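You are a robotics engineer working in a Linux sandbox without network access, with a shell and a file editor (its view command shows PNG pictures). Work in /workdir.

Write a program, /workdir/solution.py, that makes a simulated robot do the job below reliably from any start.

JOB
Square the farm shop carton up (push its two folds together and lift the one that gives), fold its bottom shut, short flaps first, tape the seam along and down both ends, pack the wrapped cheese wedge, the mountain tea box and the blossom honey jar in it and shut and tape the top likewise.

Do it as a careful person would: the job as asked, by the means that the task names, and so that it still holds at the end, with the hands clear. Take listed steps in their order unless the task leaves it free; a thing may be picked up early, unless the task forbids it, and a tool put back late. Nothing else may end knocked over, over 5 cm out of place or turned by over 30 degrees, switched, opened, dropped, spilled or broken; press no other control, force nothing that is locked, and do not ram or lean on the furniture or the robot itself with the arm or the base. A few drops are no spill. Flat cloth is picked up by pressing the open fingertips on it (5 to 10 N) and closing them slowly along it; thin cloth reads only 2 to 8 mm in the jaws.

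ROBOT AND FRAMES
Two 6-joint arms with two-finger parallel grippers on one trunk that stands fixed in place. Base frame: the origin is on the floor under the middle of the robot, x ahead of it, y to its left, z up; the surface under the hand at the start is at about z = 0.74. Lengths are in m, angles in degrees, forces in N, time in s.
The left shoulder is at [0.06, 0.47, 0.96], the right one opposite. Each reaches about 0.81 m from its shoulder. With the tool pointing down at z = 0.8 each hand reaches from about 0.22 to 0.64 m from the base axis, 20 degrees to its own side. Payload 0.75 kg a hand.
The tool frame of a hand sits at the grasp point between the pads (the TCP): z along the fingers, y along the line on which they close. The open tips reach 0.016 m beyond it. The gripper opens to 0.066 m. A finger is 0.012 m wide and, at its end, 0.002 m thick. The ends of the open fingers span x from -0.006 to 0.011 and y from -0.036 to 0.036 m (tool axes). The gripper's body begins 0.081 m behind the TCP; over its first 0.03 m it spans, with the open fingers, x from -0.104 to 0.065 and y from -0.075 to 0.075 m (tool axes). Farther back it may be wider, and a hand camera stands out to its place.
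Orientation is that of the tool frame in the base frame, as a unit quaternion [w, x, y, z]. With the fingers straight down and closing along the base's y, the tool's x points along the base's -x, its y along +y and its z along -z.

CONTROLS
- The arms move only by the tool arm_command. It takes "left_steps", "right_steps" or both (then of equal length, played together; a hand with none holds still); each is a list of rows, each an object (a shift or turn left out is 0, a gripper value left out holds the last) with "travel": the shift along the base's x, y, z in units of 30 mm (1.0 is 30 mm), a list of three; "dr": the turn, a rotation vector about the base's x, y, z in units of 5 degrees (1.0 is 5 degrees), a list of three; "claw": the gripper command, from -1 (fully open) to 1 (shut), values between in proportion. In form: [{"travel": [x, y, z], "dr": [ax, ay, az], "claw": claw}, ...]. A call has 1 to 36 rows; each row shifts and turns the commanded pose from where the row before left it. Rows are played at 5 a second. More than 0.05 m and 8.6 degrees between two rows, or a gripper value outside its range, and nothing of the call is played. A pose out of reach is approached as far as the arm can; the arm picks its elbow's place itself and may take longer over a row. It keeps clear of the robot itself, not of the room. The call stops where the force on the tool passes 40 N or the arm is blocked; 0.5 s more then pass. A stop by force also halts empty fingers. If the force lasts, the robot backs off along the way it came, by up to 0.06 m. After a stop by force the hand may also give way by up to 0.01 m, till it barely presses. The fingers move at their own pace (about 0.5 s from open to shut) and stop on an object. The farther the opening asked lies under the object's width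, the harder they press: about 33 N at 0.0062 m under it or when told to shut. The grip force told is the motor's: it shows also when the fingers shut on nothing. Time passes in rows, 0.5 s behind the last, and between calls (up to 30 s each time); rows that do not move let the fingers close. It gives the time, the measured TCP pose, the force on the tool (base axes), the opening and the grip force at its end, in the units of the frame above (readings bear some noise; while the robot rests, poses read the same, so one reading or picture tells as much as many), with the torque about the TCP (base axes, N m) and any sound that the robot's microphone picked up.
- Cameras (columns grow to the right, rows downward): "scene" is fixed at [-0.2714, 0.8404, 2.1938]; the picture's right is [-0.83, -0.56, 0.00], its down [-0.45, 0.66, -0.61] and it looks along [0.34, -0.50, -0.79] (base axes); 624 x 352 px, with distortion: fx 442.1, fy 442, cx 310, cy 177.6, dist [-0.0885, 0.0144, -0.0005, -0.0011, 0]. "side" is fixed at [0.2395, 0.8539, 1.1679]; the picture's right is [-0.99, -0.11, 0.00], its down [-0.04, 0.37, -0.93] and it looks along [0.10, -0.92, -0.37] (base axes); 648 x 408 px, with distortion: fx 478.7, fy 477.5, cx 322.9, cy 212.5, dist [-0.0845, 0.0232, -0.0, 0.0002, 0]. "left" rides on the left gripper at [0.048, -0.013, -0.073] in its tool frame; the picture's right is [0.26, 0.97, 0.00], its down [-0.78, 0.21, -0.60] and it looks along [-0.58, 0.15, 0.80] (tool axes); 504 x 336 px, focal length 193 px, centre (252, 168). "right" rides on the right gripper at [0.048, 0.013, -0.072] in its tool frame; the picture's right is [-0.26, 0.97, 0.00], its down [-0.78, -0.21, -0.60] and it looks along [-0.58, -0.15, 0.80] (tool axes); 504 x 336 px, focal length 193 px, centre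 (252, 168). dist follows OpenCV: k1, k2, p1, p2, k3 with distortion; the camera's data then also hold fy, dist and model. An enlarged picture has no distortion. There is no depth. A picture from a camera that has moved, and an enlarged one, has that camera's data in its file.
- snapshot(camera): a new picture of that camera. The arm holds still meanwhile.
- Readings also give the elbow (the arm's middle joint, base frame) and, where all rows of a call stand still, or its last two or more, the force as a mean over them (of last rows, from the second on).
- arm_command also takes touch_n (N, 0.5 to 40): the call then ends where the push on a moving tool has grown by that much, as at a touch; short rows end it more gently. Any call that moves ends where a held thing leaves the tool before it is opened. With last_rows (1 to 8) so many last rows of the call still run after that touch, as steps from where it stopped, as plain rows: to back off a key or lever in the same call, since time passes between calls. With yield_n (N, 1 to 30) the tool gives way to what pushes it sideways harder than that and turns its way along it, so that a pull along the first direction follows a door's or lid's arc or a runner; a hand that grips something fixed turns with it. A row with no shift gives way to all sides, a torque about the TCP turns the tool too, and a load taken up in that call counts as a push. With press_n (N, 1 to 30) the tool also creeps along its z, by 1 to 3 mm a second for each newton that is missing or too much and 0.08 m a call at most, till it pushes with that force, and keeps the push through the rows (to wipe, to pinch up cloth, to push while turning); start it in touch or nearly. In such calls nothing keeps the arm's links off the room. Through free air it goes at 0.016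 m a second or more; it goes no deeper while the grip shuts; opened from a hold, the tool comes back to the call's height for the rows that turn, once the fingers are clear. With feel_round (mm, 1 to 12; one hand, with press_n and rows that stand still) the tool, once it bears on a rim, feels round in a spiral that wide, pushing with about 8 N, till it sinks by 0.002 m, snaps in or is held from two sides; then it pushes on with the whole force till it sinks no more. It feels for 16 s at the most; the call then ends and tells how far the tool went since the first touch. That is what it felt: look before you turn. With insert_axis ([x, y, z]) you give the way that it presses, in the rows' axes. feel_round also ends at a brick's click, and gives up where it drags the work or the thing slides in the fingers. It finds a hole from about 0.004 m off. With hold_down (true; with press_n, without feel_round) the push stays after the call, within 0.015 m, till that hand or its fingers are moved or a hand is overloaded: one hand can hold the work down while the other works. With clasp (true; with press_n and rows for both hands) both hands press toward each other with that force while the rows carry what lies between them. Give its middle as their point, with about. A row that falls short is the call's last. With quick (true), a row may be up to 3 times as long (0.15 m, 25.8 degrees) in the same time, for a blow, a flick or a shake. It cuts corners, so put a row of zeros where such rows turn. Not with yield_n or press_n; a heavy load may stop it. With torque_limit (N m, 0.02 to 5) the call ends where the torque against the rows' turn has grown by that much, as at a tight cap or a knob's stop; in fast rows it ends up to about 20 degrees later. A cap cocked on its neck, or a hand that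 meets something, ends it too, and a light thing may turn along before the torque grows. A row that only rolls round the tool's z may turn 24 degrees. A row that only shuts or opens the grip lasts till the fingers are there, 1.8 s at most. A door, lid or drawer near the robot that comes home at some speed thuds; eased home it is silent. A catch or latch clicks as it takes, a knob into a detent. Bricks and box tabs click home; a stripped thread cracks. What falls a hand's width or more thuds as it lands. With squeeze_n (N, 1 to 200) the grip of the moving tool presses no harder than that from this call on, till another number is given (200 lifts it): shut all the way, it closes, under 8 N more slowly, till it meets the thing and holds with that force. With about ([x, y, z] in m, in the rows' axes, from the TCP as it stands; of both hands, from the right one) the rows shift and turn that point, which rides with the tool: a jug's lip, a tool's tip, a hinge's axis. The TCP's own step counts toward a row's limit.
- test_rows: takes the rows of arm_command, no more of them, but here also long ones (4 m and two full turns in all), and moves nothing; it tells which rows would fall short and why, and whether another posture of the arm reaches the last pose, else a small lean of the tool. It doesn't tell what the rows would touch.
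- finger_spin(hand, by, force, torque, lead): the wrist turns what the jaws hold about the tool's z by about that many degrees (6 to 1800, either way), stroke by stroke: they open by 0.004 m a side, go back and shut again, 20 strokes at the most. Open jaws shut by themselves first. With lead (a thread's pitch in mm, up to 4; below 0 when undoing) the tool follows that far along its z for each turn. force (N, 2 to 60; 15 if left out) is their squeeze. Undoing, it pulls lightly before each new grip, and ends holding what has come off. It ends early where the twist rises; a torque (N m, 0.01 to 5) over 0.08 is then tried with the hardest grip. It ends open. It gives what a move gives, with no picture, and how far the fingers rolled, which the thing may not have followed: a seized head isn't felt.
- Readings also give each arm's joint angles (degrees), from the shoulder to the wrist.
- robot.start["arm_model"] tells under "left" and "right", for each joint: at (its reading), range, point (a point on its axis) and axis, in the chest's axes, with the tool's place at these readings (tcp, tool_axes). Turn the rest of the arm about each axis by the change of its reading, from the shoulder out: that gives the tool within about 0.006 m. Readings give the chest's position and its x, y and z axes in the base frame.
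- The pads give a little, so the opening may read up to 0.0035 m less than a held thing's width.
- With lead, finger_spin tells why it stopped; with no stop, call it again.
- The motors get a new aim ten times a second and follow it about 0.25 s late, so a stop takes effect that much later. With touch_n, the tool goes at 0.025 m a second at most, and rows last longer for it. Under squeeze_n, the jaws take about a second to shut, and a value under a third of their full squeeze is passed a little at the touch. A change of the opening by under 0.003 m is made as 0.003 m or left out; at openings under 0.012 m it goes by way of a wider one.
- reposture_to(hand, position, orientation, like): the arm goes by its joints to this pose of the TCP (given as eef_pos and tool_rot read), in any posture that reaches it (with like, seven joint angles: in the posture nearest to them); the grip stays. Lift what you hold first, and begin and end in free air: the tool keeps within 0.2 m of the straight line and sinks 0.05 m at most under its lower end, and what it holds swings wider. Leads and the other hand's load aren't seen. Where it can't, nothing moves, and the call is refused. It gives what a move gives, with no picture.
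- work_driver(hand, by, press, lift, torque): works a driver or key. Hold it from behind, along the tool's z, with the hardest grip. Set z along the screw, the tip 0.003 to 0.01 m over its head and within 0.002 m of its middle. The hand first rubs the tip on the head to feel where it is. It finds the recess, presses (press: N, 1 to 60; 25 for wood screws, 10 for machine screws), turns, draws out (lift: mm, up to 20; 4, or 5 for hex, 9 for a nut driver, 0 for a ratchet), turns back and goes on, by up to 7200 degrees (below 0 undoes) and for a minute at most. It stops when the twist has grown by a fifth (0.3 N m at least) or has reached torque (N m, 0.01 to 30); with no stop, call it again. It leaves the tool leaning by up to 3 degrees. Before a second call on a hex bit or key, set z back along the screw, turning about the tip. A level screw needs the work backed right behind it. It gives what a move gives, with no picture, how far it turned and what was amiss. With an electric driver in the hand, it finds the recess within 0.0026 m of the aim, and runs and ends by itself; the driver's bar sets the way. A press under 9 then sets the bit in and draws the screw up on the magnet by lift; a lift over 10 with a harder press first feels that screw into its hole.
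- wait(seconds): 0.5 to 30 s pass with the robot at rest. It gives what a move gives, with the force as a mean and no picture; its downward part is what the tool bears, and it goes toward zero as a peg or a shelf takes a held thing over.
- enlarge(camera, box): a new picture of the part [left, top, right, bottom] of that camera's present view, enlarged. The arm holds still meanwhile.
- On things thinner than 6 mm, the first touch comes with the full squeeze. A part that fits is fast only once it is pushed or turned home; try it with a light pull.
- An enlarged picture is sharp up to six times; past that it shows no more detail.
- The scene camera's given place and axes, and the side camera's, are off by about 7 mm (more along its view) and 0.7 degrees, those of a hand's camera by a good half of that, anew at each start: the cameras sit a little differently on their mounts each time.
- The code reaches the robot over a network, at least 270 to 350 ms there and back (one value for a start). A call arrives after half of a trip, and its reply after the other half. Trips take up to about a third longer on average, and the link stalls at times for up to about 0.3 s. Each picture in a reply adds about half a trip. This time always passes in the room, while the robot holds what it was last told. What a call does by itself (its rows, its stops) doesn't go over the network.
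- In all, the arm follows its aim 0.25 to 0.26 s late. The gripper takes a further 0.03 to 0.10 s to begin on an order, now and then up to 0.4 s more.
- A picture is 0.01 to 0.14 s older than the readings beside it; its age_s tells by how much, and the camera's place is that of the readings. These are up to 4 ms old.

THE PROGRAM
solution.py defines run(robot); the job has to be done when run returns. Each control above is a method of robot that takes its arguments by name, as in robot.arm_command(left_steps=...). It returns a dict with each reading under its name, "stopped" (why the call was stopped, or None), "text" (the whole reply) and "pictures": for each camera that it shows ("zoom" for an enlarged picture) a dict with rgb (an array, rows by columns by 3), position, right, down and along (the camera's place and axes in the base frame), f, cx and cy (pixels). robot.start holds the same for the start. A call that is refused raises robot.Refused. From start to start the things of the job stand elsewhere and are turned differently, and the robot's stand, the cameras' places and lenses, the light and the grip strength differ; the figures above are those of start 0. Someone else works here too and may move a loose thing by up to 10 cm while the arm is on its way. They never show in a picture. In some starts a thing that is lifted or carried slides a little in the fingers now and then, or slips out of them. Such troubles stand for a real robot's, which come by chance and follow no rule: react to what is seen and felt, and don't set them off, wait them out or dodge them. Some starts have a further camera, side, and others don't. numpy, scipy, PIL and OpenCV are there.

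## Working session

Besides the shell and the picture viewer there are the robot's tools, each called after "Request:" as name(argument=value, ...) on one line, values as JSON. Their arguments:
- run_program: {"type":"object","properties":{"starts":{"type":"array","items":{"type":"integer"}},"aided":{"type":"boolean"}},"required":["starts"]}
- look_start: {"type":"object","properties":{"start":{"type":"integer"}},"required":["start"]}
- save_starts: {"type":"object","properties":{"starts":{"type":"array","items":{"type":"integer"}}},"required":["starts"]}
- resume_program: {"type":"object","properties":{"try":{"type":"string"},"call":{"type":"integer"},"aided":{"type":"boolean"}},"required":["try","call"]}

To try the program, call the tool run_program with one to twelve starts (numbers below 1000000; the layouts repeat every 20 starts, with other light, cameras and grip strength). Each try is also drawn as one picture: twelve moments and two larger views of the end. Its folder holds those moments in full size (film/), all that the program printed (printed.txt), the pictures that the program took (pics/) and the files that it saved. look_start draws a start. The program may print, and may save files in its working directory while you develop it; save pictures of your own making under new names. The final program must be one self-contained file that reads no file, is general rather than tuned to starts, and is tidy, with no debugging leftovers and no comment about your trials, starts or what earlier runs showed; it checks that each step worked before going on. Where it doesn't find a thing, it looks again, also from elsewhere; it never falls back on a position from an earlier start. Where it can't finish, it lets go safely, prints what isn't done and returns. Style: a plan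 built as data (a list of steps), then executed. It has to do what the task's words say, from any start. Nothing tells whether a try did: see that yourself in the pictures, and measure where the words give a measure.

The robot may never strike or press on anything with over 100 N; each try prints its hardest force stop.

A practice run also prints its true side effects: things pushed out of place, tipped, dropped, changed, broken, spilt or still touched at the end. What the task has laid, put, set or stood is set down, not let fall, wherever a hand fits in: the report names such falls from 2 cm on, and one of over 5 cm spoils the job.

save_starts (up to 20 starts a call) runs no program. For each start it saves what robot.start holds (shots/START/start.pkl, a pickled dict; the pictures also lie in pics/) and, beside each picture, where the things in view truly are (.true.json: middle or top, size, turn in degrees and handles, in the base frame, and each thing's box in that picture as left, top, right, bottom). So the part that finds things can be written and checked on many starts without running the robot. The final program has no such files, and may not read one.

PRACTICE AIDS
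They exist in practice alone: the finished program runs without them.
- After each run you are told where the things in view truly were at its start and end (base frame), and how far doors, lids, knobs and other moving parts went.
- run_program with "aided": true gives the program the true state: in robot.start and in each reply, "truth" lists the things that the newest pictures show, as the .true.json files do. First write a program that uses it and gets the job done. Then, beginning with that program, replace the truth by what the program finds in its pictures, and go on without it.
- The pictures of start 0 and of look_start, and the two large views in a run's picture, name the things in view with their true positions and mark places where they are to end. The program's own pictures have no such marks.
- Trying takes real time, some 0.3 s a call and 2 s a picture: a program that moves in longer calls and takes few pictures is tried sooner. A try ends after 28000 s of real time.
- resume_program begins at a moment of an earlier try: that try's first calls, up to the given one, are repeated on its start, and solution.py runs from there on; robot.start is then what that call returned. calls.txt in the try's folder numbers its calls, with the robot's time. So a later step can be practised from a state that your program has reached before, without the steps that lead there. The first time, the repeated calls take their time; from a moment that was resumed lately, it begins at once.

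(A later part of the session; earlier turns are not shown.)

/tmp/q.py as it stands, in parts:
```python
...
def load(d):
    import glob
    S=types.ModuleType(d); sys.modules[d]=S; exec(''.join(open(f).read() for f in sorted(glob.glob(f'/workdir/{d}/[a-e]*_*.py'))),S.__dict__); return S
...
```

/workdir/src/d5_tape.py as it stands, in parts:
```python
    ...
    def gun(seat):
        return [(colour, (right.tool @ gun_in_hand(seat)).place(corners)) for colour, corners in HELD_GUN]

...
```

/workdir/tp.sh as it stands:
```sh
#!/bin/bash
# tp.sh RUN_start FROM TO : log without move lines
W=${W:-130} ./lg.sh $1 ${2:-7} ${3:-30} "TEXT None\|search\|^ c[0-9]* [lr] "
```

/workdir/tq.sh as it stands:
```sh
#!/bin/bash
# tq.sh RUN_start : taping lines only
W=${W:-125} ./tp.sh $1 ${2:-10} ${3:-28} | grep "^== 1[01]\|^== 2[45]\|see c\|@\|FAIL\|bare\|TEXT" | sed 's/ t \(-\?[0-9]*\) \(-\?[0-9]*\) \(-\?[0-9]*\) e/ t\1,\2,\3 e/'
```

View /workdir/runs/092_start10/film.png

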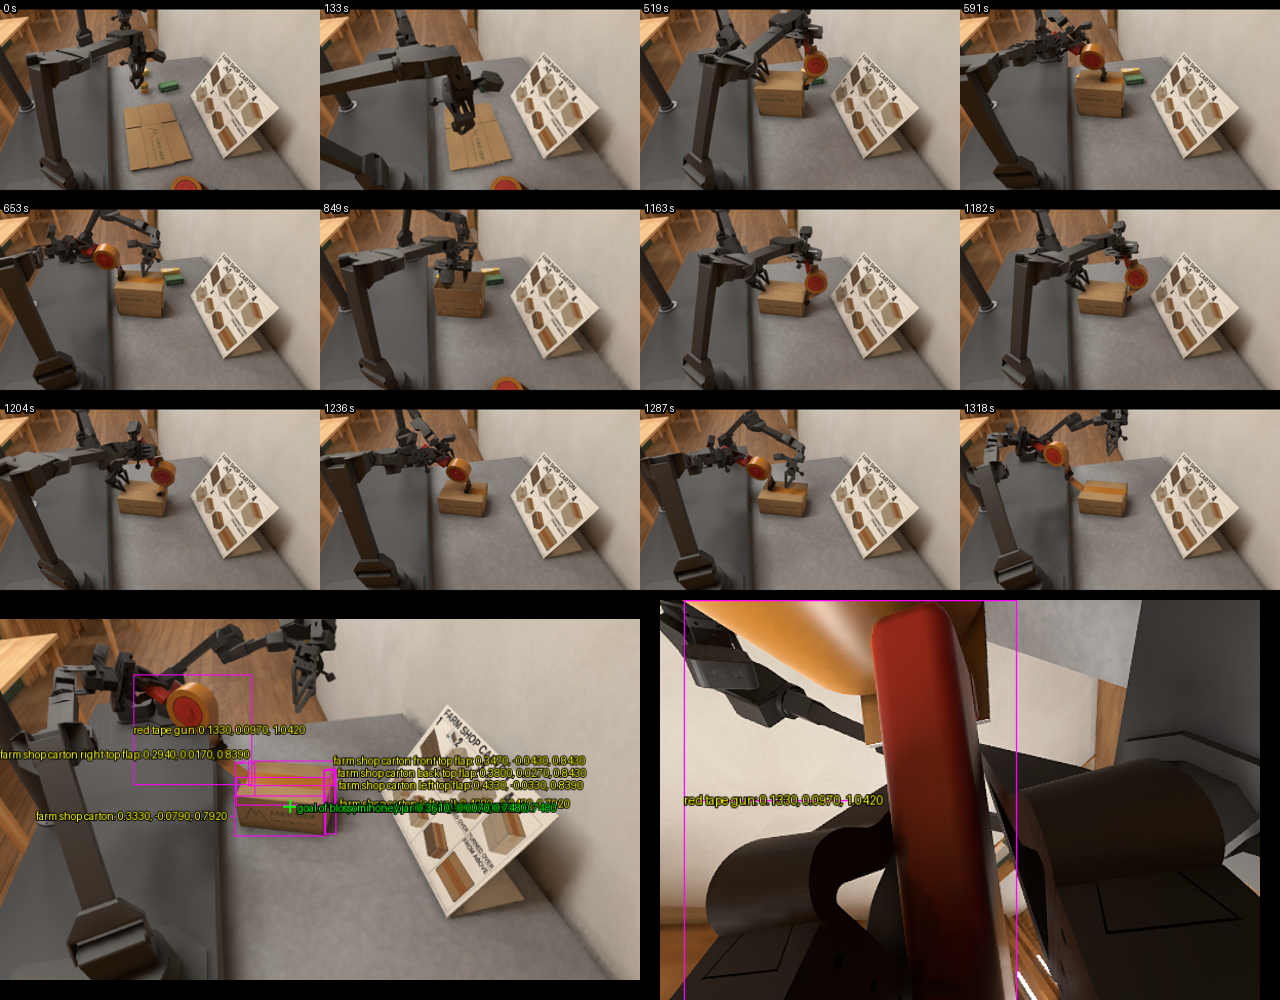

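```bash
cd /workdir; sed -n '546,551p' runs/092_start10/calls.txt | cut -c1-300; ./tq.sh 092_start10 24 24 | grep see | cut -c1-120; ls runs/092_start10/film | tr '\n' ' '; cat src/a_geom.py | sed -n '60,210p'
```

```text
546 1306.9 s arm_command
547 1308.1 s arm_command
548 1309.7 s arm_command
549 1311.1 s arm_command
550 1314.3 s arm_command
551 1315.5 s arm_command
 see c446 7 0 3 -6 -1 -1 46/53 53 c0.5 | 134 13 19 p73 ax 1 6 | @134 5 24 p73 ax -1 5 C -2 -2 1
 see c454 7 -0 2 -8 -2 8 47/81 57 c0.6 | 125 -6 -47 p78 ax -1 9 | @125 -12 -44 p78 ax -1 8 C -2 -2 1
 see c466 6 0 1 -7 -2 8 51/75 51 c0.7 | 123 -4 -16 p79 ax -2 9 | @124 -7 -14 p78 ax -2 8 C -2 -3 1
 see c470 9 -0 3 -8 -2 3 49/75 56 c0.4 | 136 11 -29 p74 ax 0 8 | @131 -0 -24 p75 ax -3 7 C -0 -0 3
. see c476 11 0 4 -7 -2 1 51/59 47 c0.4 | 99 21 7 p71 ax 4 -7 | @99 4 12 p70 ax -2 -7 C -0 -1 6
 see c482 9 0 2 -7 -1 2 53/60 48 c0.5 | 101 11 10 p71 ax 1 -9 | @97 -4 13 p71 ax -6 -10 C -0 -1 6
00_0s.png 01_133s.png 02_519s.png 03_591s.png 04_653s.png 05_849s.png 06_1163s.png 07_1182s.png 08_1204s.png 09_1236s.png 10_1287s.png 11_1318s.png     return np.array([[1, 0, 0], [0, c, -s], [0, s, c]])


def ry(angle):
    c, s = cos(angle), sin(angle)
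    return np.array([[c, 0, s], [0, 1, 0], [-s, 0, c]])


def rz(angle):
    c, s = cos(angle), sin(angle)
    return np.array([[c, -s, 0], [s, c, 0], [0, 0, 1]])


def turn(rotation_vector):
    return cv2.Rodrigues(np.radians(np.asarray(rotation_vector, float)))[0]


def turn_of(matrix):
    return np.degrees(Rotation.from_matrix(matrix).as_rotvec())


def leaning(toward, tilt, yaw):
    """A hand turned by yaw whose fingers lean from the vertical by tilt, toward a heading."""
    return turn(tilt * vec(sin(toward), -cos(toward), 0)) @ rz(yaw) @ DOWN


def block(*ranges):
    return np.array(list(itertools.product(*ranges)), float)


def rounded(xs, ys, zs, radius):
    """A block with rounded edges."""
    ball = block((-1, 0, 1), (-1, 0, 1), (-1, 0, 1))
    ball = ball[ball.any(1)]
    cores = block(*((low + radius, high - radius) for low, high in (xs, ys, zs)))
    points = (cores[:, None] + radius * ball / np.linalg.norm(ball, axis=1, keepdims=True)).reshape(-1, 3)
    return points[ConvexHull(points).vertices]


def drum(x, y, radius, zs, corners=24):
    angles = np.arange(corners) * 360 / corners
    return np.array([[x + radius * cos(a), y + radius * sin(a), z] for z in zs for a in angles])


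@dataclass(frozen=True)
class Pose:
    """A pose of a tool; as a waypoint it may also set the opening and a force to push with."""
    p: np.ndarray
    R: np.ndarray
    opening: float = None
    push: np.ndarray = field(default_factory=lambda: np.zeros(3))

    def __add__(self, shift):
        return replace(self, p=self.p + shift)

    def __matmul__(self, inner):
        return replace(inner, p=self.place(inner.p), R=self.R @ inner.R)

    def but(self, **changes):
        return replace(self, **changes)

    def place(self, points):
        return np.asarray(points) @ self.R.T + self.p

    def back(self, distance):
        return self + self.R[:, 2] * -distance

    @property
    def inverted(self):
        return Pose(-self.p @ self.R, self.R.T)


# ---------------------------------------------------------------------------------------------
# The arms' kinematics and the shape of a hand
# ---------------------------------------------------------------------------------------------

SHOULDER = {"left": vec(0.06, 0.47, 0.96), "right": vec(0.06, -0.47, 0.96)}
JOINT_SIGN = {"left": vec(-1, 1, 1, -1, 1, -1), "right": np.ones(6)}
UPPER_ARM, FOREARM, HAND = vec(0.0596, 0, 0.3), 0.3, 0.1997
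EASY_RANGE = vec((-120, 120), (-40, 66), (28, 146), (-160, 160), (13, 112), (-162, 162))
STRETCH = 0.6                           # the farthest that a wrist gets from its shoulder
WIDE = 0.066
TIP = vec(0.0025, 0, 0.016)             # midway between the two fingertips
HAND_POINTS = np.concatenate([
    block([-0.003, 0.008], [-0.035, 0.035], [0.016]),                   # fingertips
    block([-0.012, 0.016], [-0.044, 0.044], [-0.006]),
    block([-0.024, 0.024], [-0.059, 0, 0.059], [-0.04]),                # knuckles
    block([-0.03, 0.03], [-0.076, -0.038, 0, 0.038, 0.076], [-0.078]),  # rail
    block([-0.115, -0.07], [-0.022, 0.022], [-0.1, -0.143]),            # camera bracket
    block([-0.035, 0.035], [-0.035, 0.035], [-0.14, -0.2])])            # wrist
HAND_CAMERA = block([0.065], [-0.026, 0.026], [-0.081])


def chain(side, q):
    """The tool's pose, and a point on each joint's axis with that axis, for joint angles q."""
    base = rz(q[0])
    upper = base @ ry(q[1])
    fore = upper @ ry(q[2] - 90)
    rolled = fore @ rx(q[3])
    hand = rolled @ ry(q[4])
    shoulder = SHOULDER[side]
    elbow = shoulder + upper @ UPPER_ARM
    wrist = elbow + fore[:, 0] * FOREARM
    pose = Pose(wrist + hand[:, 0] * HAND, hand @ rx(q[5]) @ ry(90))
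    points = np.array([shoulder, shoulder, elbow, wrist, wrist, wrist])
    return pose, points, np.array([Z, base[:, 1], base[:, 1], fore[:, 0], rolled[:, 1], hand[:, 0]])


def forward(side, q):
    return chain(side, q)[0]


def inverse(side, pose):
    """The joint angles for a pose, with the elbow up and the wrist bent down; None if too far."""
    w = pose.p - pose.R[:, 2] * HAND - SHOULDER[side]
    out, upper = np.hypot(w[0], w[1]), norm(UPPER_ARM)
    spread = (upper ** 2 + w @ w - FOREARM ** 2) / (2 * upper * norm(w))
    if spread > 1:
        return None
    slant = np.degrees(np.arctan2(out, w[2]) - np.arccos(spread))
    q1, q2 = heading(w), slant - heading(UPPER_ARM[[2, 0]])
    pitch = heading([out - upper * sin(slant), upper * cos(slant) - w[2]])
    m = (rz(q1) @ ry(pitch)).T @ pose.R @ ry(-90)
    q5 = np.degrees(np.arccos(np.clip(m[0, 0], -1, 1)))
    return vec(q1, q2, pitch + 90 - q2, heading([-m[2, 0], m[1, 0]]), q5, heading([m[0, 2], m[0, 1]]))


def reachable(side, *poses):
    """Whether the arm takes these poses with room to spare in every joint."""
    joints = [inverse(side, pose) for pose in poses]
    return all(q is not None and (q > EASY_RANGE[:, 0]).all() and (q < EASY_RANGE[:, 1]).all()
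               for q in joints)


def tips_at(point, R, spot=TIP, **more):
    """The pose that puts a spot of the hand, by default between the fingertips, on a point."""
    return Pose(np.asarray(point, float) - R @ spot, R, **more)


def lowest(pose):
    return pose.place(HAND_POINTS)[:, 2].min()


def raised(side, pose, height):
    """The pose lifted till no part of the hand is below a height, and drawn in to stay in reach."""
    pose = pose + Z * max(0, height - lowest(pose))
    outward = (pose.back(HAND).p - SHOULDER[side]) * (1, 1, 0)
    rise = pose.back(HAND).p[2] - SHOULDER[side][2]
    return pose + outward * min(0, np.sqrt(max(STRETCH ** 2 - rise ** 2, 0)) / norm(outward) - 1)
```

```bash
cd /workdir; cat > t52.py <<'E'
import pickle,sys,numpy as np
def recs(p):
    with open(p,'rb') as f:
        while True:
            try: yield pickle.load(f)
            except EOFError: return
h=lambda R:(np.degrees(np.arctan2(R[1,0],R[0,0]))+90)%180-90
for run in sys.argv[1:]:
    out=[];last=0
    for g in recs('runs/%s/gun.pkl'%run):
        if g['n']-last>60: out.append('\n  ')
        last=g['n']; out.append('%.0f/%.0f y%.0f/%.0f |'%(h(g['true_carton'][1]),h(g['carton'][1]),g['true_carton'][0][1]*1000,g['carton'][0][1]*1000))
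    print(run,' '.join(out))
E
python3 t52.py 091_start4 092_start{1,2,3,5,8,10}
```

```text
091_start4 
   -19/-19 y-15/-15 | -20/-18 y-18/-17 | -20/-18 y-19/-17 | -20/-18 y-18/-15 | -20/-19 y-17/-17 | -20/-19 y-17/-17 | 
   -18/-18 y2/3 | -18/-18 y0/-0 | -18/-18 y0/-0 | -19/-18 y1/1 | -19/-18 y1/1 | -19/-18 y1/1 | 
   -19/-20 y-3/-5 | -19/-20 y-3/-4 | -19/-20 y-3/-4 | -19/-19 y-3/-3 | -19/-19 y-3/-3 | -19/-19 y-3/-3 |
092_start1 
   -20/-21 y-5/-12 | -20/-20 y-4/-17 | -19/-20 y-3/-16 | -19/-20 y-3/-10 | -19/-20 y-2/-10 | -24/-25 y-10/-18 | -28/-29 y-17/-25 | -29/-30 y-19/-28 | -30/-31 y-22/-29 | -30/-31 y-21/-29 |
092_start2 
   -19/-17 y-13/-9 | -19/-17 y-17/-9 | -19/-20 y-18/-18 | -20/-20 y-19/-20 | -20/-19 y-18/-14 | -20/-19 y-18/-14 | -20/-19 y-18/-15 | 
   -16/-16 y-8/-9 | -16/-16 y-8/-9 | -16/-16 y-8/-9 | -16/-16 y-8/-11 | -16/-16 y-8/-11 | -16/-16 y-8/-11 |
092_start3 
   -16/-15 y-13/-10 | -17/-14 y-17/-14 | -17/-17 y-18/-19 | -17/-17 y-17/-15 | -17/-17 y-17/-15 | -17/-17 y-17/-15 | 
   -17/-19 y-11/-14 | -17/-19 y-11/-14 | -17/-19 y-11/-14 | -17/-18 y-11/-12 | -17/-18 y-11/-12 | -17/-18 y-11/-10 | -17/-18 y-11/-10 | -17/-18 y-11/-10 |
092_start5 
   -17/-16 y-15/-12 | -18/-19 y-20/-22 | -19/-19 y-21/-23 | -18/-19 y-20/-21 | -18/-19 y-20/-21 | -18/-19 y-20/-21 | 
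   -19/-19 y-0/1 | -19/-22 y-0/-3 | -19/-22 y-0/-3 | -19/-22 y-0/-3 | -19/-22 y-0/-3 | -19/-22 y-0/-3 |
092_start8 
   -19/-17 y-12/-11 | -20/-20 y-16/-19 | -20/-20 y-17/-20 | -20/-18 y-16/-15 | -20/-18 y-16/-14 | -20/-18 y-16/-15 | 
   -16/-19 y-19/-25 | -16/-18 y-19/-25 | -16/-17 y-19/-24 | -16/-17 y-19/-23 | -16/-17 y-19/-22 | -16/-17 y-19/-22 | -16/-17 y-19/-22 |
092_start10 
   -18/-17 y-17/-12 | -18/-16 y-20/-14 | -19/-16 y-21/-14 | -19/-17 y-19/-13 | -19/-18 y-19/-13 | -19/-18 y-18/-13 | 
   -21/-22 y-9/-8 | -21/-22 y-9/-8 | -21/-22 y-9/-6 | -21/-23 y-9/-8 | -21/-27 y-9/-8 | -21/-27 y-9/-8 |
```

```bash
cd /workdir; for s in 2 3 5 8 10; do echo "-- $s"; ./tq.sh 092_start$s | grep "c[0-9]* -125 \|^== 11\|^== 25" | sed 's/^\.* *//; s/ t[-0-9,]* e/ e/; s/==.*/=/' | cut -c1-90; done
```

```text
-- 2
c314 -125 0 -14 f7 e -7 -3 -5 M1.2 @-129 -7 -13 p16 ax 18 11 C -3 -5 -0 R
c318 -125 0 -32 f7 e -8 -5 -1 M1.0 @-129 -9 -24 p15 ax 17 11 C -3 -5 0 R
c323 -125 0 -56 f7 e -8 -6 -2 M1.0 @-128 -10 -48 p15 ax 17 10 C -3 -5 0 R
c326 -125 0 -48 f3 e -5 -2 -10 M0.7 @-131 -9 -58 p47 ax 19 12 C -3 -5 0 S
c586 -125 0 -14 f7 e -6 -5 -4 M1.5 @-132 -5 -13 p26 ax 20 9 C -2 3 1 
c596 -125 11 -14 f8 e 21 3 2 M0.2 @-94 4 13 p20 ax 16 11 C -2 3 1 
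c600 -125 11 -19 f8 e -6 -3 -1 M1.5 @-130 7 -12 p24 ax 18 8 C -1 2 1 R
c603 -125 11 -31 f8 e -7 -3 -4 M0.9 @-130 9 -25 p26 ax 18 8 C -1 2 1 R
c607 -125 11 -49 f8 e -9 -4 -5 M1.1 @-131 7 -44 p33 ax 18 8 C -1 2 1 R
c610 -125 11 -48 f3 e -3 -1 -8 M0.5 @-133 10 -57 p48 ax 19 8 C -1 2 1 S
-- 3
c463 -125 -11 -14 f7 e 17 -1 -1 M0.5 @-108 -22 10 p12 ax 12 7 C 6 -1 -0 
c467 -125 -11 -19 f7 e 14 -1 -1 M0.4 @-113 -22 7 p12 ax 11 7 C 6 -0 0 
c477 -125 0 -19 f8 e 9 -1 3 M0.6 @-120 3 5 p14 ax 17 10 C 7 -1 0 R
c487 -125 0 -19 f8 e 21 3 3 M0.4 @-102 -1 15 p10 ax 14 10 C 7 -0 0 
c491 -125 0 -24 f8 e 19 1 3 M0.4 @-105 1 12 p10 ax 15 10 C 7 -1 0 
c495 -125 0 -29 f8 e 5 -5 -1 M0.9 @-130 9 -21 p18 ax 19 7 C 7 -0 1 R
c497 -125 0 -35 f8 e 5 -5 0 M0.9 @-131 8 -26 p18 ax 19 7 C 7 -0 1 R
c501 -125 0 -53 f8 e 5 -4 -1 M0.9 @-131 7 -44 p18 ax 19 7 C 7 -0 1 R
c506 -125 0 -48 f4 e 1 -1 -2 M0.5 @-138 15 -46 p61 ax 19 6 C 7 -0 1 S
c840 -125 0 -14 f7 e -1 -6 1 M1.4 @-130 3 -11 p28 ax 17 5 C 6 2 1 R
c843 -125 0 -26 f7 e -2 -7 -4 M0.7 @-131 2 -27 p29 ax 16 5 C 6 2 1 R
c847 -125 0 -44 f7 e 0 -3 -2 M0.8 @-130 3 -45 p36 ax 14 4 C 6 2 1 R
c850 -125 0 -48 f3 e 2 -3 -4 M0.3 @-132 5 -53 p49 ax 16 6 C 6 2 1 S
-- 5
c281 -125 0 -14 f7 e 22 2 -3 M0.6 @-96 -4 15 p10 ax 14 10 C -6 0 1 
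c285 -125 0 -19 f7 e 23 1 -3 M0.4 @-95 -7 11 p10 ax 14 11 C -5 0 1 
c289 -125 0 -24 f7 e 2 -3 -4 M1.1 @-129 -0 -21 p17 ax 15 4 C -5 0 1 R
c291 -125 0 -30 f7 e 2 -3 -1 M0.8 @-128 -1 -22 p17 ax 15 4 C -5 0 1 R
c296 -125 0 -54 f7 e 2 -3 -1 M0.9 @-129 -0 -47 p17 ax 15 3 C -5 0 1 R
c300 -125 0 -48 f4 e -0 -2 -9 M0.7 @-134 0 -49 p54 ax 13 7 C -5 0 1 S
c561 -125 0 -14 f7 e 21 3 -2 M0.5 @-94 1 14 p19 ax 13 10 C -2 2 3 
c565 -125 0 -19 f7 e 15 2 4 M0.3 @-105 7 12 p20 ax 14 9 C -2 2 3 
c568 -125 0 -31 f7 e 20 3 -1 M-.6 @-90 7 12 p17 ax 13 11 C -2 2 3 R
c572 -125 0 -49 f7 e 21 3 1 M-.7 @-73 -7 15 p17 ax 9 16 C -2 2 3 R
c581 -125 0 -14 f7 e 20 2 1 M0.5 @-112 -101 41 p14 ax -14 22 C -2 2 3 
c585 -125 0 -19 f7 e 21 3 0 M0.6 @-110 -98 35 p14 ax -14 22 C -2 2 3 
c589 -125 0 -24 f7 e 21 3 1 M0.5 @-109 -98 30 p14 ax -14 22 C -2 2 3 
c593 -125 0 -29 f7 e 21 1 0 M0.6 @-109 -100 27 p13 ax -14 22 C -2 2 3 
c597 -125 0 -34 f7 e 23 1 -2 M0.6 @-107 -102 20 p13 ax -14 23 C -2 2 3 
c601 -125 0 -39 f7 e 20 1 1 M0.5 @-111 -99 15 p14 ax -14 22 C -2 2 3 
c605 -125 0 -44 f7 e 6 -2 -3 M0.9 @-129 -95 -8 p18 ax -12 21 C -2 2 3 
c615 -125 0 -44 f8 e 2 -4 2 M1.2 @-129 -69 -18 p22 ax -5 15 C -2 2 3 
c625 -125 11 -44 f8 e 1 -3 2 M1.2 @-127 -45 -20 p22 ax -2 14 C -2 2 3 
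c635 -125 -11 -44 f8 e -2 -5 1 M1.4 @-129 -23 -30 p25 ax 11 10 C -1 2 3 
c645 -125 22 -44 f8 e -4 -4 -1 M1.3 @-129 8 -30 p24 ax 8 6 C -1 2 4 R
c649 -125 22 -62 f8 e -6 -6 -7 M0.7 @-129 4 -50 p27 ax 6 7 C -1 2 4 R
c651 -125 22 -68 f8 e -5 -5 -5 M0.7 @-128 3 -56 p29 ax 5 6 C -1 2 4 SR
c655 -125 22 -86 f8 e -4 -5 -6 M0.9 @-126 -3 -73 p35 ax 2 7 C -1 2 4 R
c661 -125 22 -39 f8 e -2 -5 -2 M1.4 @-127 10 -28 p24 ax 6 1 C -1 2 4 SR
c665 -125 22 -34 f8 e -1 -5 -2 M1.3 @-127 9 -22 p24 ax 6 1 C -1 2 4 
c669 -125 22 -29 f8 e -2 -3 0 M1.3 @-127 11 -16 p24 ax 6 1 C -0 2 4 R
c672 -125 22 -41 f8 e -3 -3 -4 M0.6 @-127 12 -28 p25 ax 6 2 C -0 2 4 R
c676 -125 22 -59 f8 e -4 -3 -4 M0.8 @-128 15 -48 p32 ax 5 2 C -0 2 4 R
c679 -125 22 -48 f3 e 2 -2 -10 M0.4 @-129 14 -50 p47 ax 6 6 C -0 2 4 S
-- 8
c285 -125 0 -14 f7 e 21 2 0 M0.6 @-99 -14 12 p12 ax 13 9 C -7 -3 -2 
c289 -125 0 -19 f7 e 21 2 2 M0.6 @-98 -16 14 p10 ax 12 9 C -6 -3 -2 
c293 -125 0 -24 f7 e 20 2 1 M0.3 @-97 -17 13 p9 ax 12 9 C -6 -3 -2 
c297 -125 0 -29 f7 e -2 -3 -0 M0.7 @-127 -18 -7 p13 ax 13 7 C -5 -3 -2 
c307 -125 11 -29 f8 e 2 -1 2 M1.1 @-127 -7 -14 p15 ax 11 5 C -5 -2 -2 R
c310 -125 11 -41 f8 e 2 -1 3 M0.9 @-128 -8 -25 p15 ax 10 4 C -5 -2 -2 R
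c314 -125 11 -59 f8 e 1 -2 2 M0.9 @-127 -11 -43 p15 ax 11 5 C -5 -2 -2 R
c318 -125 11 -48 f4 e 0 2 -4 M0.8 @-130 -3 -40 p51 ax 11 11 C -5 -2 -2 S
c597 -125 0 -14 f7 e 21 1 -1 M0.5 @-93 1 13 p19 ax 14 9 C -5 3 1 
c601 -125 0 -19 f7 e -3 -4 -3 M1.4 @-131 2 -18 p27 ax 15 5 C -5 3 1 R
c604 -125 0 -31 f7 e -5 -5 -5 M0.6 @-132 3 -29 p28 ax 16 6 C -5 3 1 R
c607 -125 0 -43 f7 e -4 -3 -5 M0.7 @-131 1 -44 p33 ax 15 6 C -5 3 1 R
c610 -125 0 -48 f3 e -0 -1 -4 M0.4 @-133 3 -53 p49 ax 16 7 C -5 3 1 S
-- 10
c277 -125 0 -14 f7 e -5 -2 0 M1.2 @-130 -6 -10 p18 ax 18 8 C -4 -5 -1 R
c281 -125 0 -32 f7 e -4 -2 1 M1.1 @-129 -9 -28 p18 ax 17 8 C -4 -5 -1 R
c285 -125 0 -50 f7 e -5 -3 1 M1.1 @-128 -11 -45 p18 ax 16 8 C -4 -5 -1 R
c288 -125 0 -48 f3 e -1 1 -9 M0.5 @-131 -11 -56 p49 ax 16 10 C -4 -5 -1 S
```

```bash
cd /workdir; ./tq.sh 092_start1 10 10 | sed 's/^\.* *//' | cut -c1-118 | head -30; ./tq.sh 092_start3 10 10 | sed 's/^\.* *//' | cut -c1-118 | head -24
```

```text
== 10 tape the bottom's far end (call 196)
see c201 3 -0 8 -9 3 -0 53/57 59 c0.5 | 143 24 23 p73 ax 2 3 | @140 23 27 p73 ax 1 3 C -4 6 1
c206 125 0 -46 f9 t0,0,0 e 3 -1 -1 M-1.2 @124 -1 -42 p80 ax 2 9 C -19 2 1 R
see c209 2 0 6 -8 3 6 50/83 55 c0.5 | 110 -1 -43 p81 ax 0 9 | @124 -2 -42 p80 ax 2 9 C -19 6 1
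c213 125 0 -34 f9 t0,2,-0 e 3 -2 -8 M-1.1 @125 -3 -40 p81 ax 2 9 C -20 6 1 R
c217 125 0 -16 f9 t0,2,-0 e 2 -1 -3 M-1.0 @123 0 -17 p81 ax 0 8 C -21 6 1 R
see c220 1 -0 5 -7 3 6 57/79 57 c0.5 | 109 -2 -17 p81 ax -1 9 | @123 -0 -17 p81 ax -0 8 C -21 6 1
c222 128 0 -12 f0 t0,2,0 e 2 4 -11 M0.4 @132 8 -21 p75 ax -5 7 C -5 6 1 R
see c225 3 -0 7 -6 3 2 48/79 59 c0.6 | 133 6 -24 p75 ax -4 8 | @133 8 -22 p74 ax -4 7 C -5 5 1
see c231 4 -0 6 -6 3 2 54/63 59 c0.6 | 114 15 19 p68 ax -0 -15 | @113 16 22 p68 ax 0 -16 C -6 6 1
c234 102 0 12 f10 t-17,2,0 e -1 1 -6 M-.5 @84 25 14 p73 ax 4 -13 C -7 -3 -5 
see c237 5 -0 7 -6 4 2 57/64 57 c0.7 | 83 24 10 p72 ax 5 -12 | @84 25 14 p73 ax 4 -13 C -8 6 1
see c251 4 -0 10 -4 4 -1 40/65 43 c0.6 | 93 52 16 p73 ax 1 -17 | @95 53 22 p72 ax -4 -19 C -8 5 1
c254 102 11 12 f12 t3,3,0 e 2 2 -6 M-.8 @100 25 14 p73 ax -7 -14 C -7 2 -0 
see c257 5 -0 10 -7 5 0 47/69 53 c0.6 | 99 24 9 p74 ax 1 -12 | @100 25 14 p73 ax -7 -14 C -7 5 1
see c271 3 -0 8 -2 2 -0 54/65 54 c0.6 | 107 6 16 p72 ax -4 -14 | @106 7 20 p72 ax -6 -15 C -7 5 1
c274 102 -11 12 f12 t-2,5,0 e 3 1 -6 M-.6 @98 3 15 p73 ax -7 -15 C -7 5 1 R
see c277 3 -0 7 -0 4 -0 62/72 57 c0.6 | 96 3 11 p73 ax -6 -14 | @98 3 15 p73 ax -7 -15 C -7 5 1
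c282 81 -11 12 f12 t3,4,0 e 6 1 -5 M-.4 @87 -4 14 p72 ax -6 -13 C -7 5 1 R
c285 67 -11 12 f12 t3,4,0 e 5 1 -5 M-.4 @73 -2 15 p71 ax -8 -14 C -7 5 1 R
c289 46 -11 12 f12 t3,4,0 e 5 0 -5 M-.3 @50 -4 14 p72 ax -7 -13 C -7 5 1 R
c293 25 -11 12 f12 t3,4,0 e 6 1 -5 M-.4 @32 -3 14 p72 ax -6 -13 C -7 5 1 R
c300 36 -11 12 f10 t0,4,0 e 1 1 -1 M-.9 @30 -1 15 p47 ax -6 -16 C -7 8 1 R
c304 15 -11 12 f10 t0,4,0 e 4 1 -5 M-.7 @18 -5 13 p44 ax -5 -15 C -7 8 1 R
c308 -6 -11 12 f10 t0,4,0 e 2 1 -5 M-.7 @-7 -4 14 p43 ax -5 -15 C -7 8 1 R
c311 -20 -11 12 f10 t0,4,0 e 3 1 -4 M-.7 @-19 -4 14 p41 ax -5 -15 C -7 8 1 R
c315 -41 -11 12 f10 t0,4,0 e 1 1 -4 M-.7 @-39 -4 15 p39 ax -4 -15 C -7 8 1 R
c319 -62 -11 12 f10 t0,4,0 e 2 1 -5 M-.6 @-61 -6 13 p38 ax -5 -15 C -7 8 1 R
FAILED c323 an arm was stopped on its way ['tape_near_end:1921', 'travel:407', '_logged_move:2075']
== 10 tape the bottom's far end (call 332)
see c337 -2 0 4 -8 4 1 33/56 50 c0.6 | 140 27 24 p71 ax 2 2 | @143 33 27 p71 ax -6 -2 C 3 -2 -1
c342 125 0 -46 f9 t0,0,0 e -1 -1 -0 M-1.2 @125 7 -45 p77 ax -0 8 C -2 -9 -2 R
see c345 2 0 3 -7 2 8 40/80 63 c0.4 | 117 -5 -47 p78 ax -2 9 | @125 7 -45 p77 ax -0 8 C -2 -4 -3
c349 125 0 -34 f9 t0,-1,-1 e -4 1 -5 M-.9 @123 9 -32 p78 ax 0 8 C -7 -6 -3 R
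c352 125 0 -22 f9 t0,-1,-1 e -4 1 -4 M-.9 @124 8 -19 p77 ax 2 8 C -7 -6 -3 R
see c355 -0 0 0 -7 1 9 42/73 50 c0.7 | 112 7 -21 p77 ax 2 9 | @123 9 -19 p78 ax 2 8 C -7 -0 -0
c357 128 0 -12 f0 t0,-1,0 e 2 1 -12 M0.4 @146 10 -21 p71 ax -5 4 C 6 -0 -0 R
see c360 2 0 2 -7 3 5 49/78 57 c0.8 | 146 8 -25 p71 ax -2 6 | @143 10 -21 p72 ax -4 4 C 6 -0 0
see c366 3 0 3 -3 -2 0 50/62 51 c0.8 | 84 2 8 p72 ax -5 -12 | @84 2 14 p72 ax -8 -13 C 6 -0 0
c369 102 0 12 f10 t-1,-1,0 e -1 -0 -9 M-.3 @94 11 14 p72 ax -5 -16 C 6 -0 0 R
see c372 5 0 5 -3 -0 1 48/66 40 c0.8 | 99 13 6 p71 ax -3 -15 | @96 10 14 p71 ax -5 -16 C 6 -0 0
c376 88 0 12 f10 t4,1,0 e 3 -2 -13 M0.1 @90 14 15 p71 ax -6 -17 C 6 -0 0 R
c380 67 0 12 f10 t4,1,0 e 3 -2 -12 M0.0 @71 14 15 p71 ax -5 -17 C 6 -0 0 R
c383 53 0 12 f10 t4,1,0 e 3 -1 -12 M-.0 @57 15 15 p71 ax -5 -17 C 6 -0 0 R
c387 32 0 12 f10 t4,1,0 e 4 -2 -13 M-.1 @37 15 15 p71 ax -5 -17 C 6 -0 0 R
c395 44 0 12 f10 t0,1,0 e 3 -0 -5 M-.8 @33 19 14 p48 ax -4 -19 C 6 2 -0 
c407 44 11 12 f12 t0,1,0 e 1 -0 -5 M-.9 @31 29 15 p48 ax -3 -17 C 6 2 -0 
c419 44 -11 12 f12 t0,1,0 e -1 -0 -7 M-.6 @33 5 15 p47 ax -4 -18 C 6 2 -0 R
c423 23 -11 12 f12 t0,1,0 e 2 -0 -8 M-.5 @15 7 15 p45 ax -3 -17 C 6 2 -0 R
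c426 9 -11 12 f12 t0,1,0 e 2 -0 -8 M-.6 @3 6 15 p44 ax -4 -18 C 6 2 -0 R
c430 -12 -11 12 f12 t0,1,0 e 1 -1 -8 M-.7 @-20 6 14 p43 ax -3 -18 C 6 2 -0 R
c434 -33 -11 12 f12 t0,1,0 e 1 -1 -8 M-.7 @-42 6 14 p41 ax -3 -18 C 6 2 -0 R
c437 -47 -11 12 f12 t0,1,0 e 1 -2 -9 M-.7 @-53 6 15 p39 ax -3 -18 C 6 2 -0 R
```

```bash
cd /workdir; grep -n "^== 8" -A24 runs/092_start1/log.txt | cut -d- -f2- | cut -c1-150; sed -n '/^def fold_both_long_flaps/,$p' src/d4_flaps.py; sed -n '1,/^def fold_both_long_flaps/p' src/d4_flaps.py
```

```text
178:== 8 fold the bottom's long flaps (call 173)
 c174 r [ 0.315 -0.148  1.031] e [-0.9  0.5  2. ] [ 0.3 -0.   0.3] F [6 5 1] w 0.0 q [ 44 -11 116  29  39 -38]
 c174 l [0.402 0.086 1.046] e [-0.1  1.8 -1.9] [ 0.  -0.1  0.4] F [ 1 -1  4] w 0.0601 q [-35  22  68 -35  82 -15]
 c175 r [ 0.325 -0.118  0.99 ] e [-1.1  0.4 -1. ] [-0.1 -0.3  0.1] F [-4 -6 -1] w 0.0 q [ 47  -3 116  31  31 -39]
 c175 l [0.392 0.058 1.004] e [-0.6  1.3 -2.7] [0.3 0.2 0.1] F [ 2 -1  4] w 0.0601 q [-38  25  72 -35  75 -14]
 c176 r [ 0.385 -0.059  0.942] e [-7.6  8.2  7.5] [ 1.1 -0.2  0.8] F [-9 -5  4] w 0.0 q [ 46  15 102  39  27 -48]
 c176 l [0.33  0.005 0.955] e [12.   3.7  7.9] [-0.9 -1.5  0.2] F [ 9 -8  4] w 0.0597 q [-57  18  93  -9  39 -39]
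 c177 r [ 0.407 -0.072  0.937] e [0.6 0.2 3. ] [ 0.6  0.1 -0.4] F [-4 -3  1] w 0.0 q [ 43  17 101  40  28 -50]
 c177 l [0.296 0.012 0.936] e [10.1  3.   7.2] [-0.4 -1.3  0.5] F [ 5 -3 16] w 0.0597 q [-72  21  93  38  52 -77]
 c178 r [ 0.388 -0.126  1.032] e [ 0.5  0.3 -1.1] [-0.1  0.2 -0.6] F [8 7 1] w 0.0 q [ 38   2 102  31  42 -42]
 c179 r [ 0.331 -0.189  1.158] e [1.5 0.2 2.1] [ 0.1 -0.  -0. ] F [ 2  0 -5] w 0.0657 q [ 41  -1  74  14  91 -14]
   TRUE c180 [ 0.36  -0.004  0.867] hd -20.1 Zz -1.00 th 92 bbf=90 fbf=90 lbf=94 rbf=91
   carton [  0.363  -0.011 -20.509  88.029  86.797  80.502  84.906  89.544] support [0.9]
== 9 take the tape gun (call 180)
 c181 r [ 0.3   -0.422  1.062] e [ 0.2 -1.6  1.9] [ 0.4 -0.3  0.1] F [6 2 5] w 0.0657 q [ 11 -22 111   3  88   5]
 c182 r [ 0.272 -0.455  1.077] e [-1.6  0.3  0.9] [ 0.6 -0.   0.3] F [6 0 2] w 0.0657 q [ 16 -30 116 -10  90  21]
   search c183 tape gun [ 0.466 -0.676 -6.12 ] true []
 c184 r [ 0.425 -0.571  1.036] e [ 0.8 -0.  -0.9] [ 0.1  0.3 -0.2] F [-9  0 -2] w 0.0657 q [ -4   4  92 -19  85   5]
   search c185 tape gun [ 0.465 -0.677 -5.96 ] true []
 c186 r [ 0.38  -0.694  0.883] e [-1.3  1.2 -1.1] [ 0.2  0.1 -0.2] F [ 1 -1  4] w 0.0657 q [-35  15 106   3  58 155]
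   search c187 tape gun [ 0.463 -0.676 -5.735] true ([0.44, -0.674, 0.769], -5.0, 0)
 c188 r [ 0.377 -0.694  0.82 ] e [-1.8  0.7  0.5] [ 0.2 -0.  -0.2] F [ 1 -2  4] w 0.0657 q [-35  21 110   3  47 155]
   search c189 tape gun [ 0.463 -0.675 -5.051] true ([0.44, -0.674, 0.769], -5.0, 0)
 c190 r [ 0.378 -0.695  0.789] e [-1.3 -0.3  0.4] [ 0.1  0.3 -0. ] F [ 1 -2  3] w 0.0657 q [-35  26 110   3  42 154]
 c191 r [ 0.379 -0.694  0.76 ] e [-0.7  0.5  0.7] [0.2 0.3 0.3] F [ 2 -1  4] w 0.0657 q [-35  30 111   3  38 154]
def fold_both_long_flaps(job):
    """Folds both long flaps at once, so that their pushes cancel."""
    rig = job.rig
    start = {side: closing(job, side, min(job.flaps[1 + s], 0) - 14) for side, s in SIDES.items()}
    rig.travel({side: pose.back(0.05) for side, pose in start.items()}, above=ALOFT)
    rig.move(start, step=0.015, rest=2)
    rig.move(*({side: closing(job, side, angle) for side in SIDES} for angle in (10, 25, 45, 60, 75, 90)),
             step=0.006, swing=4, rest=1, free=0)
    take_over_flaps(job)


def fold_top_long_flaps(job):
    """The goods keep the top's short flaps from taking a full set, so the left hand holds them
    down till the right long flap covers them; then it folds its own."""
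    def holder(height, lean):
        return job.carton @ tips_at((0, 0.035, LONG_HINGE + height), leaning(-90, lean, 90), opening=WIDE)

    def sweep(side, first, last, aside=0.0):
        angles = np.linspace(first, last, int(abs(last - first) / 15) + 2)
        rig.move(*({side: closing(job, side, angle, aside)} for angle in angles), step=0.006, swing=4, rest=1, free=0)

    if job.flaps[2] > 35:
        fold_both_long_flaps(job)
        return
    rig = job.rig
    start = {side: min(job.flaps[1 + s], 0) - 17 for side, s in SIDES.items()}
    rig.travel({"left": holder(0.09, 12), "right": closing(job, "right", start["right"]).back(0.06)}, above=0.93)
    rig.move({"left": holder(0.03, 8), "right": closing(job, "right", start["right"])}, step=0.015, rest=2)
    rig.move({"left": holder(-0.033, 8)}, step=0.006, rest=1, free=0)
    sweep("right", start["right"], 56)
    rig.move({"left": holder(0.02, 10)}, {"left": holder(0.1, 20) + job.carton.R @ Y * 0.03}, step=0.012, free=0)
    rig.travel({"left": closing(job, "left", start["left"], 0.04).back(0.06)}, above=0.93)
    sweep("right", 56, 90)
    rig.move({"left": closing(job, "left", start["left"], 0.04)}, step=0.015, rest=2)
    sweep("left", start["left"], 90, 0.04)
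    take_over_flaps(job)


def spread_long_flaps(job):
    """Bends the top's long flaps outward, to let a hand into the carton."""
    def hands(angle, radius):
        return {side: job.carton @ tips_at(by_long_flap(side, angle, radius, -1), leaning(-90 * s, 15, 90 * s),
                                           opening=WIDE) for side, s in SIDES.items()}

    rig = job.rig
    for _ in range(2):
        place_carton(job)
        inward = max(job.flaps[0], job.flaps[2], 0)
        rig.travel(hands(inward + 5, 0.11), above=0.94)
        rig.move(hands(inward + 10, 0.1), hands(inward + 15, 0.06), rest=2)
        rig.move(*(hands(angle, 0.055) for angle in (-10, -30, -50, -65, -75)), step=0.006, rest=4, free=0)
        rig.move(*(hands(angle, 0.055) for angle in (-50, -30, -5)), hands(-5, 0.12), step=0.012, free=0)
        measure_carton(job, (-33, 0, -33, 0))
        if max(job.flaps[0], job.flaps[2]) < -15:
            return
    raise Failed("the top's long flaps would not stay spread")


def is_packed(job, thing):
    """Whether more of a thing's colour shows in the carton than before it was first fetched."""
    views = measure_carton(job)
    opening = job.carton.place(block([-LENGTH / 2, LENGTH / 2], [-WIDTH / 2, WIDTH / 2], [LONG_HINGE]))
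    pixels = sum((view.evidence(thing.parts[0][0])[view.cover([opening])] > 0).sum() for view in views)
    return pixels > job.colour_inside.setdefault(thing, pixels) + 200


def pack(job, thing, along, roll):
    """Sets one of the goods down across the carton. Near its ends the hand rolls to clear the flaps."""
    rig = job.rig
    if is_packed(job, thing):
        return
    place_carton(job)
    if thing not in job.places:
        find(job, thing)
    for _ in range(5):
        set_aside(job, [thing])
        grip = packing_grip(job, thing, job.places[thing])
        if lift_good(job, "left", thing, grip):
            break
    else:
        raise Failed(f"the {thing.name} could not be picked up")
    rig.move({"left": raised("left", rig["left"].aim, headroom(job))})
    floor = vec(along, -0.003, BOARD * 2 - LONG_HINGE)
    across = rz(-90 - heading(-grip.R[:, 0]))
    lowered = Pose(floor + Z * thing.room[1] * abs(sin(roll)), ry(-roll) @ across)

    def hand(height):
        way = vec(-along * np.clip(height * 2.7, 0, 0.42), 0, height)
        return raised("left", job.carton @ (lowered + way) @ in_hand.inverted, 0)

    in_hand = job.held.pose
    rig.travel({"left": hand(0.18)}, above=0.95)
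    measure_held(job)
    in_hand = job.held.pose
    if norm(turn_of(in_hand.R @ grip.R)) > 15:
        raise Failed(f"the {thing.name} has turned in the fingers")
    rig.move({"left": hand(0.08)}, {"left": hand(0.02)}, step=0.012, rest=1)
    rig.move({"left": hand(0)}, step=0.005, rest=2, free=0)
    let_go(job)
    rig.move({"left": hand(0.015).back(0.02)}, {"left": hand(0.08)}, {"left": hand(0.18)}, step=0.015, free=0)
    if not is_packed(job, thing):
        raise Failed(f"the {thing.name} is not in the carton")


# ---------------------------------------------------------------------------------------------
# Steps: the flaps, and packing
# ---------------------------------------------------------------------------------------------

# The fingertips' way over a short flap: inward from its wall, up from its hinge, and their lean.
# The flaps spring back by over a third, so they are pushed far down into the carton.
BOTTOM_TUCK = [(-0.04, 0.08, 30), (-0.012, 0.06, 30), (0.012, 0.058, 30), (0.03, 0.052, 30), (0.05, 0.025, 25),
               (0.052, 0.003, 20), (0.043, -0.024, 15), (0.03, -0.038, 8), (0.02, -0.04, 0), (0.014, -0.04, -6)]
TOP_TUCK = [(-0.025, 0.11, 30), (-0.018, 0.06, 28), (0.01, 0.058, 25), (0.03, 0.052, 22), (0.05, 0.025, 18),
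            (0.052, 0.003, 14), (0.046, -0.018, 10), (0.04, -0.03, 8), (0.032, -0.036, 6), (0.028, -0.039, 6)]

# A long flap's angle, and for each hand the distance from the hinge, the lean across the seam,
# the place along the seam and the lean along it.
CLOSING = vec((-60, 0.06, 35, 0, 0, 0.06, 45, 0, 0),
              (25, 0.064, 35, 0, 0, 0.064, 35, 0, 0),
              (60, 0.058, 35, 0, 0, 0.055, 38, 0, 0),
              (75, 0.056, 33, -0.02, 10, 0.05, 40, 0.02, 0),
              (90, 0.052, 25, -0.045, 20, 0.05, 40, 0.045, 0))
STRADDLE = 0.06                 # the left hand's opening, with a fingertip on either long flap


def fold_short_flaps(job, way, ends, hand):
    """Folds both short flaps at once, so that their pushes cancel, and lets the creases set."""
    def hands(inward, up, lean):
        return {side: job.carton @ tips_at((end * (END - inward), 0, SHORT_HINGE + up), hand(end, lean), opening=0)
                for side, end in ends.items()}

    rig = job.rig
    rig.travel(hands(*way[0]), above=job.carton.p[2] + LONG_HINGE + FLAP + 0.015)
    rig.move(hands(*way[1]), rest=2)
    rig.move(*(hands(*stop) for stop in way[2:]), step=0.006, rest=2, free=0)
    rig.wait(15)
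    depth = max(rig[side].pose.place(TIP)[2] for side in SIDES) - job.carton.p[2] - SHORT_HINGE
    rig.move(*(hands(*stop) for stop in way[-2:4:-1]), hands(0.045, 0.04, way[4][2]), hands(0.02, 0.1, 28),
             step=0.012, free=0)
    if depth > -0.012:
        raise Failed("the short flaps would not go down")


def fold_bottom_short_flaps(job):
    fold_short_flaps(job, BOTTOM_TUCK, {"left": 1, "right": -1}, lambda end, lean: leaning(90 + 90 * end, lean, -90))
    measure_carton(job, (0, 95, 0, 95))


def fold_top_short_flaps(job):
    place_carton(job)
    fold_short_flaps(job, TOP_TUCK, {"left": -1, "right": 1}, lambda end, lean: leaning(90 * end, lean, 90 - 90 * end))
    measure_carton(job, (job.flaps[0], 80, job.flaps[2], 80))


def by_long_flap(side, angle, radius, face=1):
    """Where fingertips touch a long flap's outer face, or its inner one, in the carton's frame."""
    return vec(0, SIDES[side] * (FLANK - BOARD / 2 - radius * sin(angle) + face * 0.005 * cos(angle)),
               LONG_HINGE + radius * cos(angle) + face * 0.003 * sin(angle))


def closing(job, side, angle, aside=0.0):
    """The pose in which a hand has pushed its long flap to an angle, at least so far along the seam."""
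    columns = CLOSING.T[1:5] if side == "left" else CLOSING.T[5:]
    radius, lean, along, slant = (np.interp(angle, CLOSING[:, 0], column) for column in columns)
    point = by_long_flap(side, angle, radius) - X * SIDES[side] * max(abs(along), aside)
    if side == "left":
        return job.carton @ tips_at(point, rx(-lean) @ leaning(0, slant, 0), TIP + Y * STRADDLE / 2, opening=STRADDLE)
    return job.carton @ tips_at(point, leaning(90, lean, 90), opening=0)


def take_over_flaps(job):
    """The left hand sets a fingertip on each long flap, which frees the right hand."""
    def straddle(lean, along, slant, press):
        return job.carton @ tips_at((along, STRADDLE / 2, LONG_HINGE), rx(-lean) @ leaning(0, slant, 0),
                                    TIP + Y * STRADDLE / 2 - X * 0.0055, push=Z * -press)

    rig, right = job.rig, closing(job, "right", 90, 0.06)
    rig.move({"left": straddle(12, -0.06, 25, 2), "right": right}, {"left": straddle(0, -0.07, 35, 10)},
             step=0.006, swing=4, rest=2, free=0)
    rig.move({"right": right + Z * 0.02}, {"right": right.back(0.09) + Z * 0.03}, step=0.02)
    if rig["left"].lag[2] > 0.014:
        raise Failed("the long flaps would not shut")
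    measure_carton(job, (90, 90, 90, 90), sides=["right"])


def fold_both_long_flaps(job):
```

```bash
cd /workdir; for s in 1 2 3 5 8 10; do echo "-- $s $(grep -h -A1 '^   cal' runs/092_start$s/log.txt | tail -1)"; for k in 8 22; do awk "/^== $k /{f=1} /^== $((k+1)) /{f=0} f" runs/092_start$s/log.txt | grep " l \[" | tail -1 | cut -c1-120; done; grep -A1 "^\.*== 11\|^\.*== 25" runs/092_start$s/log.txt | grep " l \[" | cut -c1-120; done
```

```text
-- 1      [-1.   0.  -0.1  0.8 -1.6  1.7] [-0.5 -0.1  0.1 -2.4  2.1 -4.7]
 c177 l [0.296 0.012 0.936] e [10.1  3.   7.2] [-0.4 -1.3  0.5] F [ 5 -3 16] w 0.0597 q [-72  21  93  38  52 -77]
 c296 l [0.367 0.137 1.005] e [14.1 -5.3 25.7] [-3.1 -2.5  0.3] F [ 5 -9  1] w 0.0601 q [-55   0 109  30  44 -57]
-- 2      [-1.3  0.1 -0.4  3.  -2.   1.9] [-2.4  0.3 -0.2  6.5  0.1  1.1]
 c157 l [0.293 0.012 0.935] e [11.6  2.6  6.3] [ 0.1 -1.5 -0.5] F [ 3  2 14] w 0.0594 q [-73  21  93  36  53 -78]
 c461 l [0.283 0.033 0.862] e [10.8 -0.3  6.9] [ 0.1 -1.2 -0.5] F [ 4  3 14] w 0.0594 q [-73  24 104  46  42 -90]
 c266 l [0.322 0.153 0.98 ] e [ 0.2 -0.7  0.7] [ 0.1 -0.  -0.4] F [ 5 -8  0] w 0.0596 q [-60  -3 116  30  46 -64]
 c539 l [0.305 0.179 0.907] e [ 1.  -1.8  2.2] [ 0.1 -0.4 -0.2] F [ 4 -9 -3] w 0.0596 q [-60  -1 130  44  34 -80]
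-- 3      [ 0.1  0.1 -0.4  0.6  1.7 -1.1] [ 0.3  0.  -0.4  0.9  0.4 -2.5]
 c314 l [0.292 0.01  0.935] e [11.7  4.2  6.6] [-0.2 -1.   0.6] F [ 3  4 13] w 0.0587 q [-74  22  92  38  51 -77]
 c641 l [0.288 0.026 0.861] e [10.9  0.   6.6] [-0.4 -0.9  0.1] F [ 3  2 13] w 0.0589 q [-74  25 102  47  38 -87]
 c752 l [0.314 0.172 0.906] e [0.4 0.7 0.8] [0.5 0.2 0.2] F [ 4 -8 -2] w 0.0598 q [-61   1 128  45  30 -74]
-- 5      [-0.4  0.2 -0.   1.1 -1.6  1.1] [-0.  -0.1 -0.2  0.7 -0.8  4.7]
 c155 l [0.294 0.011 0.934] e [10.1  2.8  5.6] [-0.1 -1.   0.8] F [ 1  5 12] w 0.0593 q [-73  21  92  37  53 -78]
 c435 l [0.288 0.036 0.859] e [9.3 2.  4.5] [-0.3 -0.7  0.3] F [ 4  0 13] w 0.0598 q [-73  24 105  47  40 -89]
 c231 l [0.323 0.154 0.976] e [-1.4  0.3 -2.5] [ 0.5  0.  -0.4] F [ 3 -8  0] w 0.0598 q [-61  -3 116  32  46 -63]
 c515 l [0.324 0.178 0.905] e [-1.   1.  -0.2] [ 0.1 -0.2 -0.2] F [ 4 -7 -3] w 0.0598 q [-58   0 128  44  31 -74]
-- 8      [ 0.2 -0.1  0.2 -0.2 -1.7  2.2] [ 1.7  0.2 -0.3 -4.3 -2.   1.9]
 c155 l [0.294 0.006 0.935] e [11.1  0.1  6.5] [-0.6 -1.1  0.1] F [ 2  5 15] w 0.0592 q [-74  22  91  39  53 -79]
 c453 l [0.289 0.012 0.862] e [10.6  0.2  6.8] [-0.4 -1.   0.2] F [ 4  0 12] w 0.0595 q [-75  27  98  47  44 -90]
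 c551 l [0.314 0.16  0.907] e [1.  1.8 1.7] [-0.1 -0.2 -0.1] F [ 4 -8 -2] w 0.0598 q [-62   2 126  46  35 -80]
-- 10      [-0.1  0.1  0.2  2.   0.2  0. ] [-1.  -0.2  0.1  4.  -2.1  1.4]
 c150 l [0.295 0.009 0.935] e [12.6  2.6  6.3] [-0.1 -1.1  0.5] F [ 4  1 14] w 0.0594 q [-74  22  92  36  51 -76]
 c423 l [0.283 0.033 0.861] e [ 9.8 -1.4  6.3] [-0.4 -1.2  0.1] F [ 5 -8 15] w 0.0597 q [-74  23 105  47  37 -88]
 c228 l [0.32  0.152 0.979] e [ 0.6 -0.4 -0.3] [ 0.6 -0.1 -0.3] F [ 4 -9  0] w 0.06 q [-62  -3 116  32  45 -62]
 c501 l [0.332 0.171 0.906] e [-1.  -0.9  0.8] [ 0.2 -0.1 -0.3] F [ 4 -8 -3] w 0.06 q [-57   2 127  41  28 -68]
```

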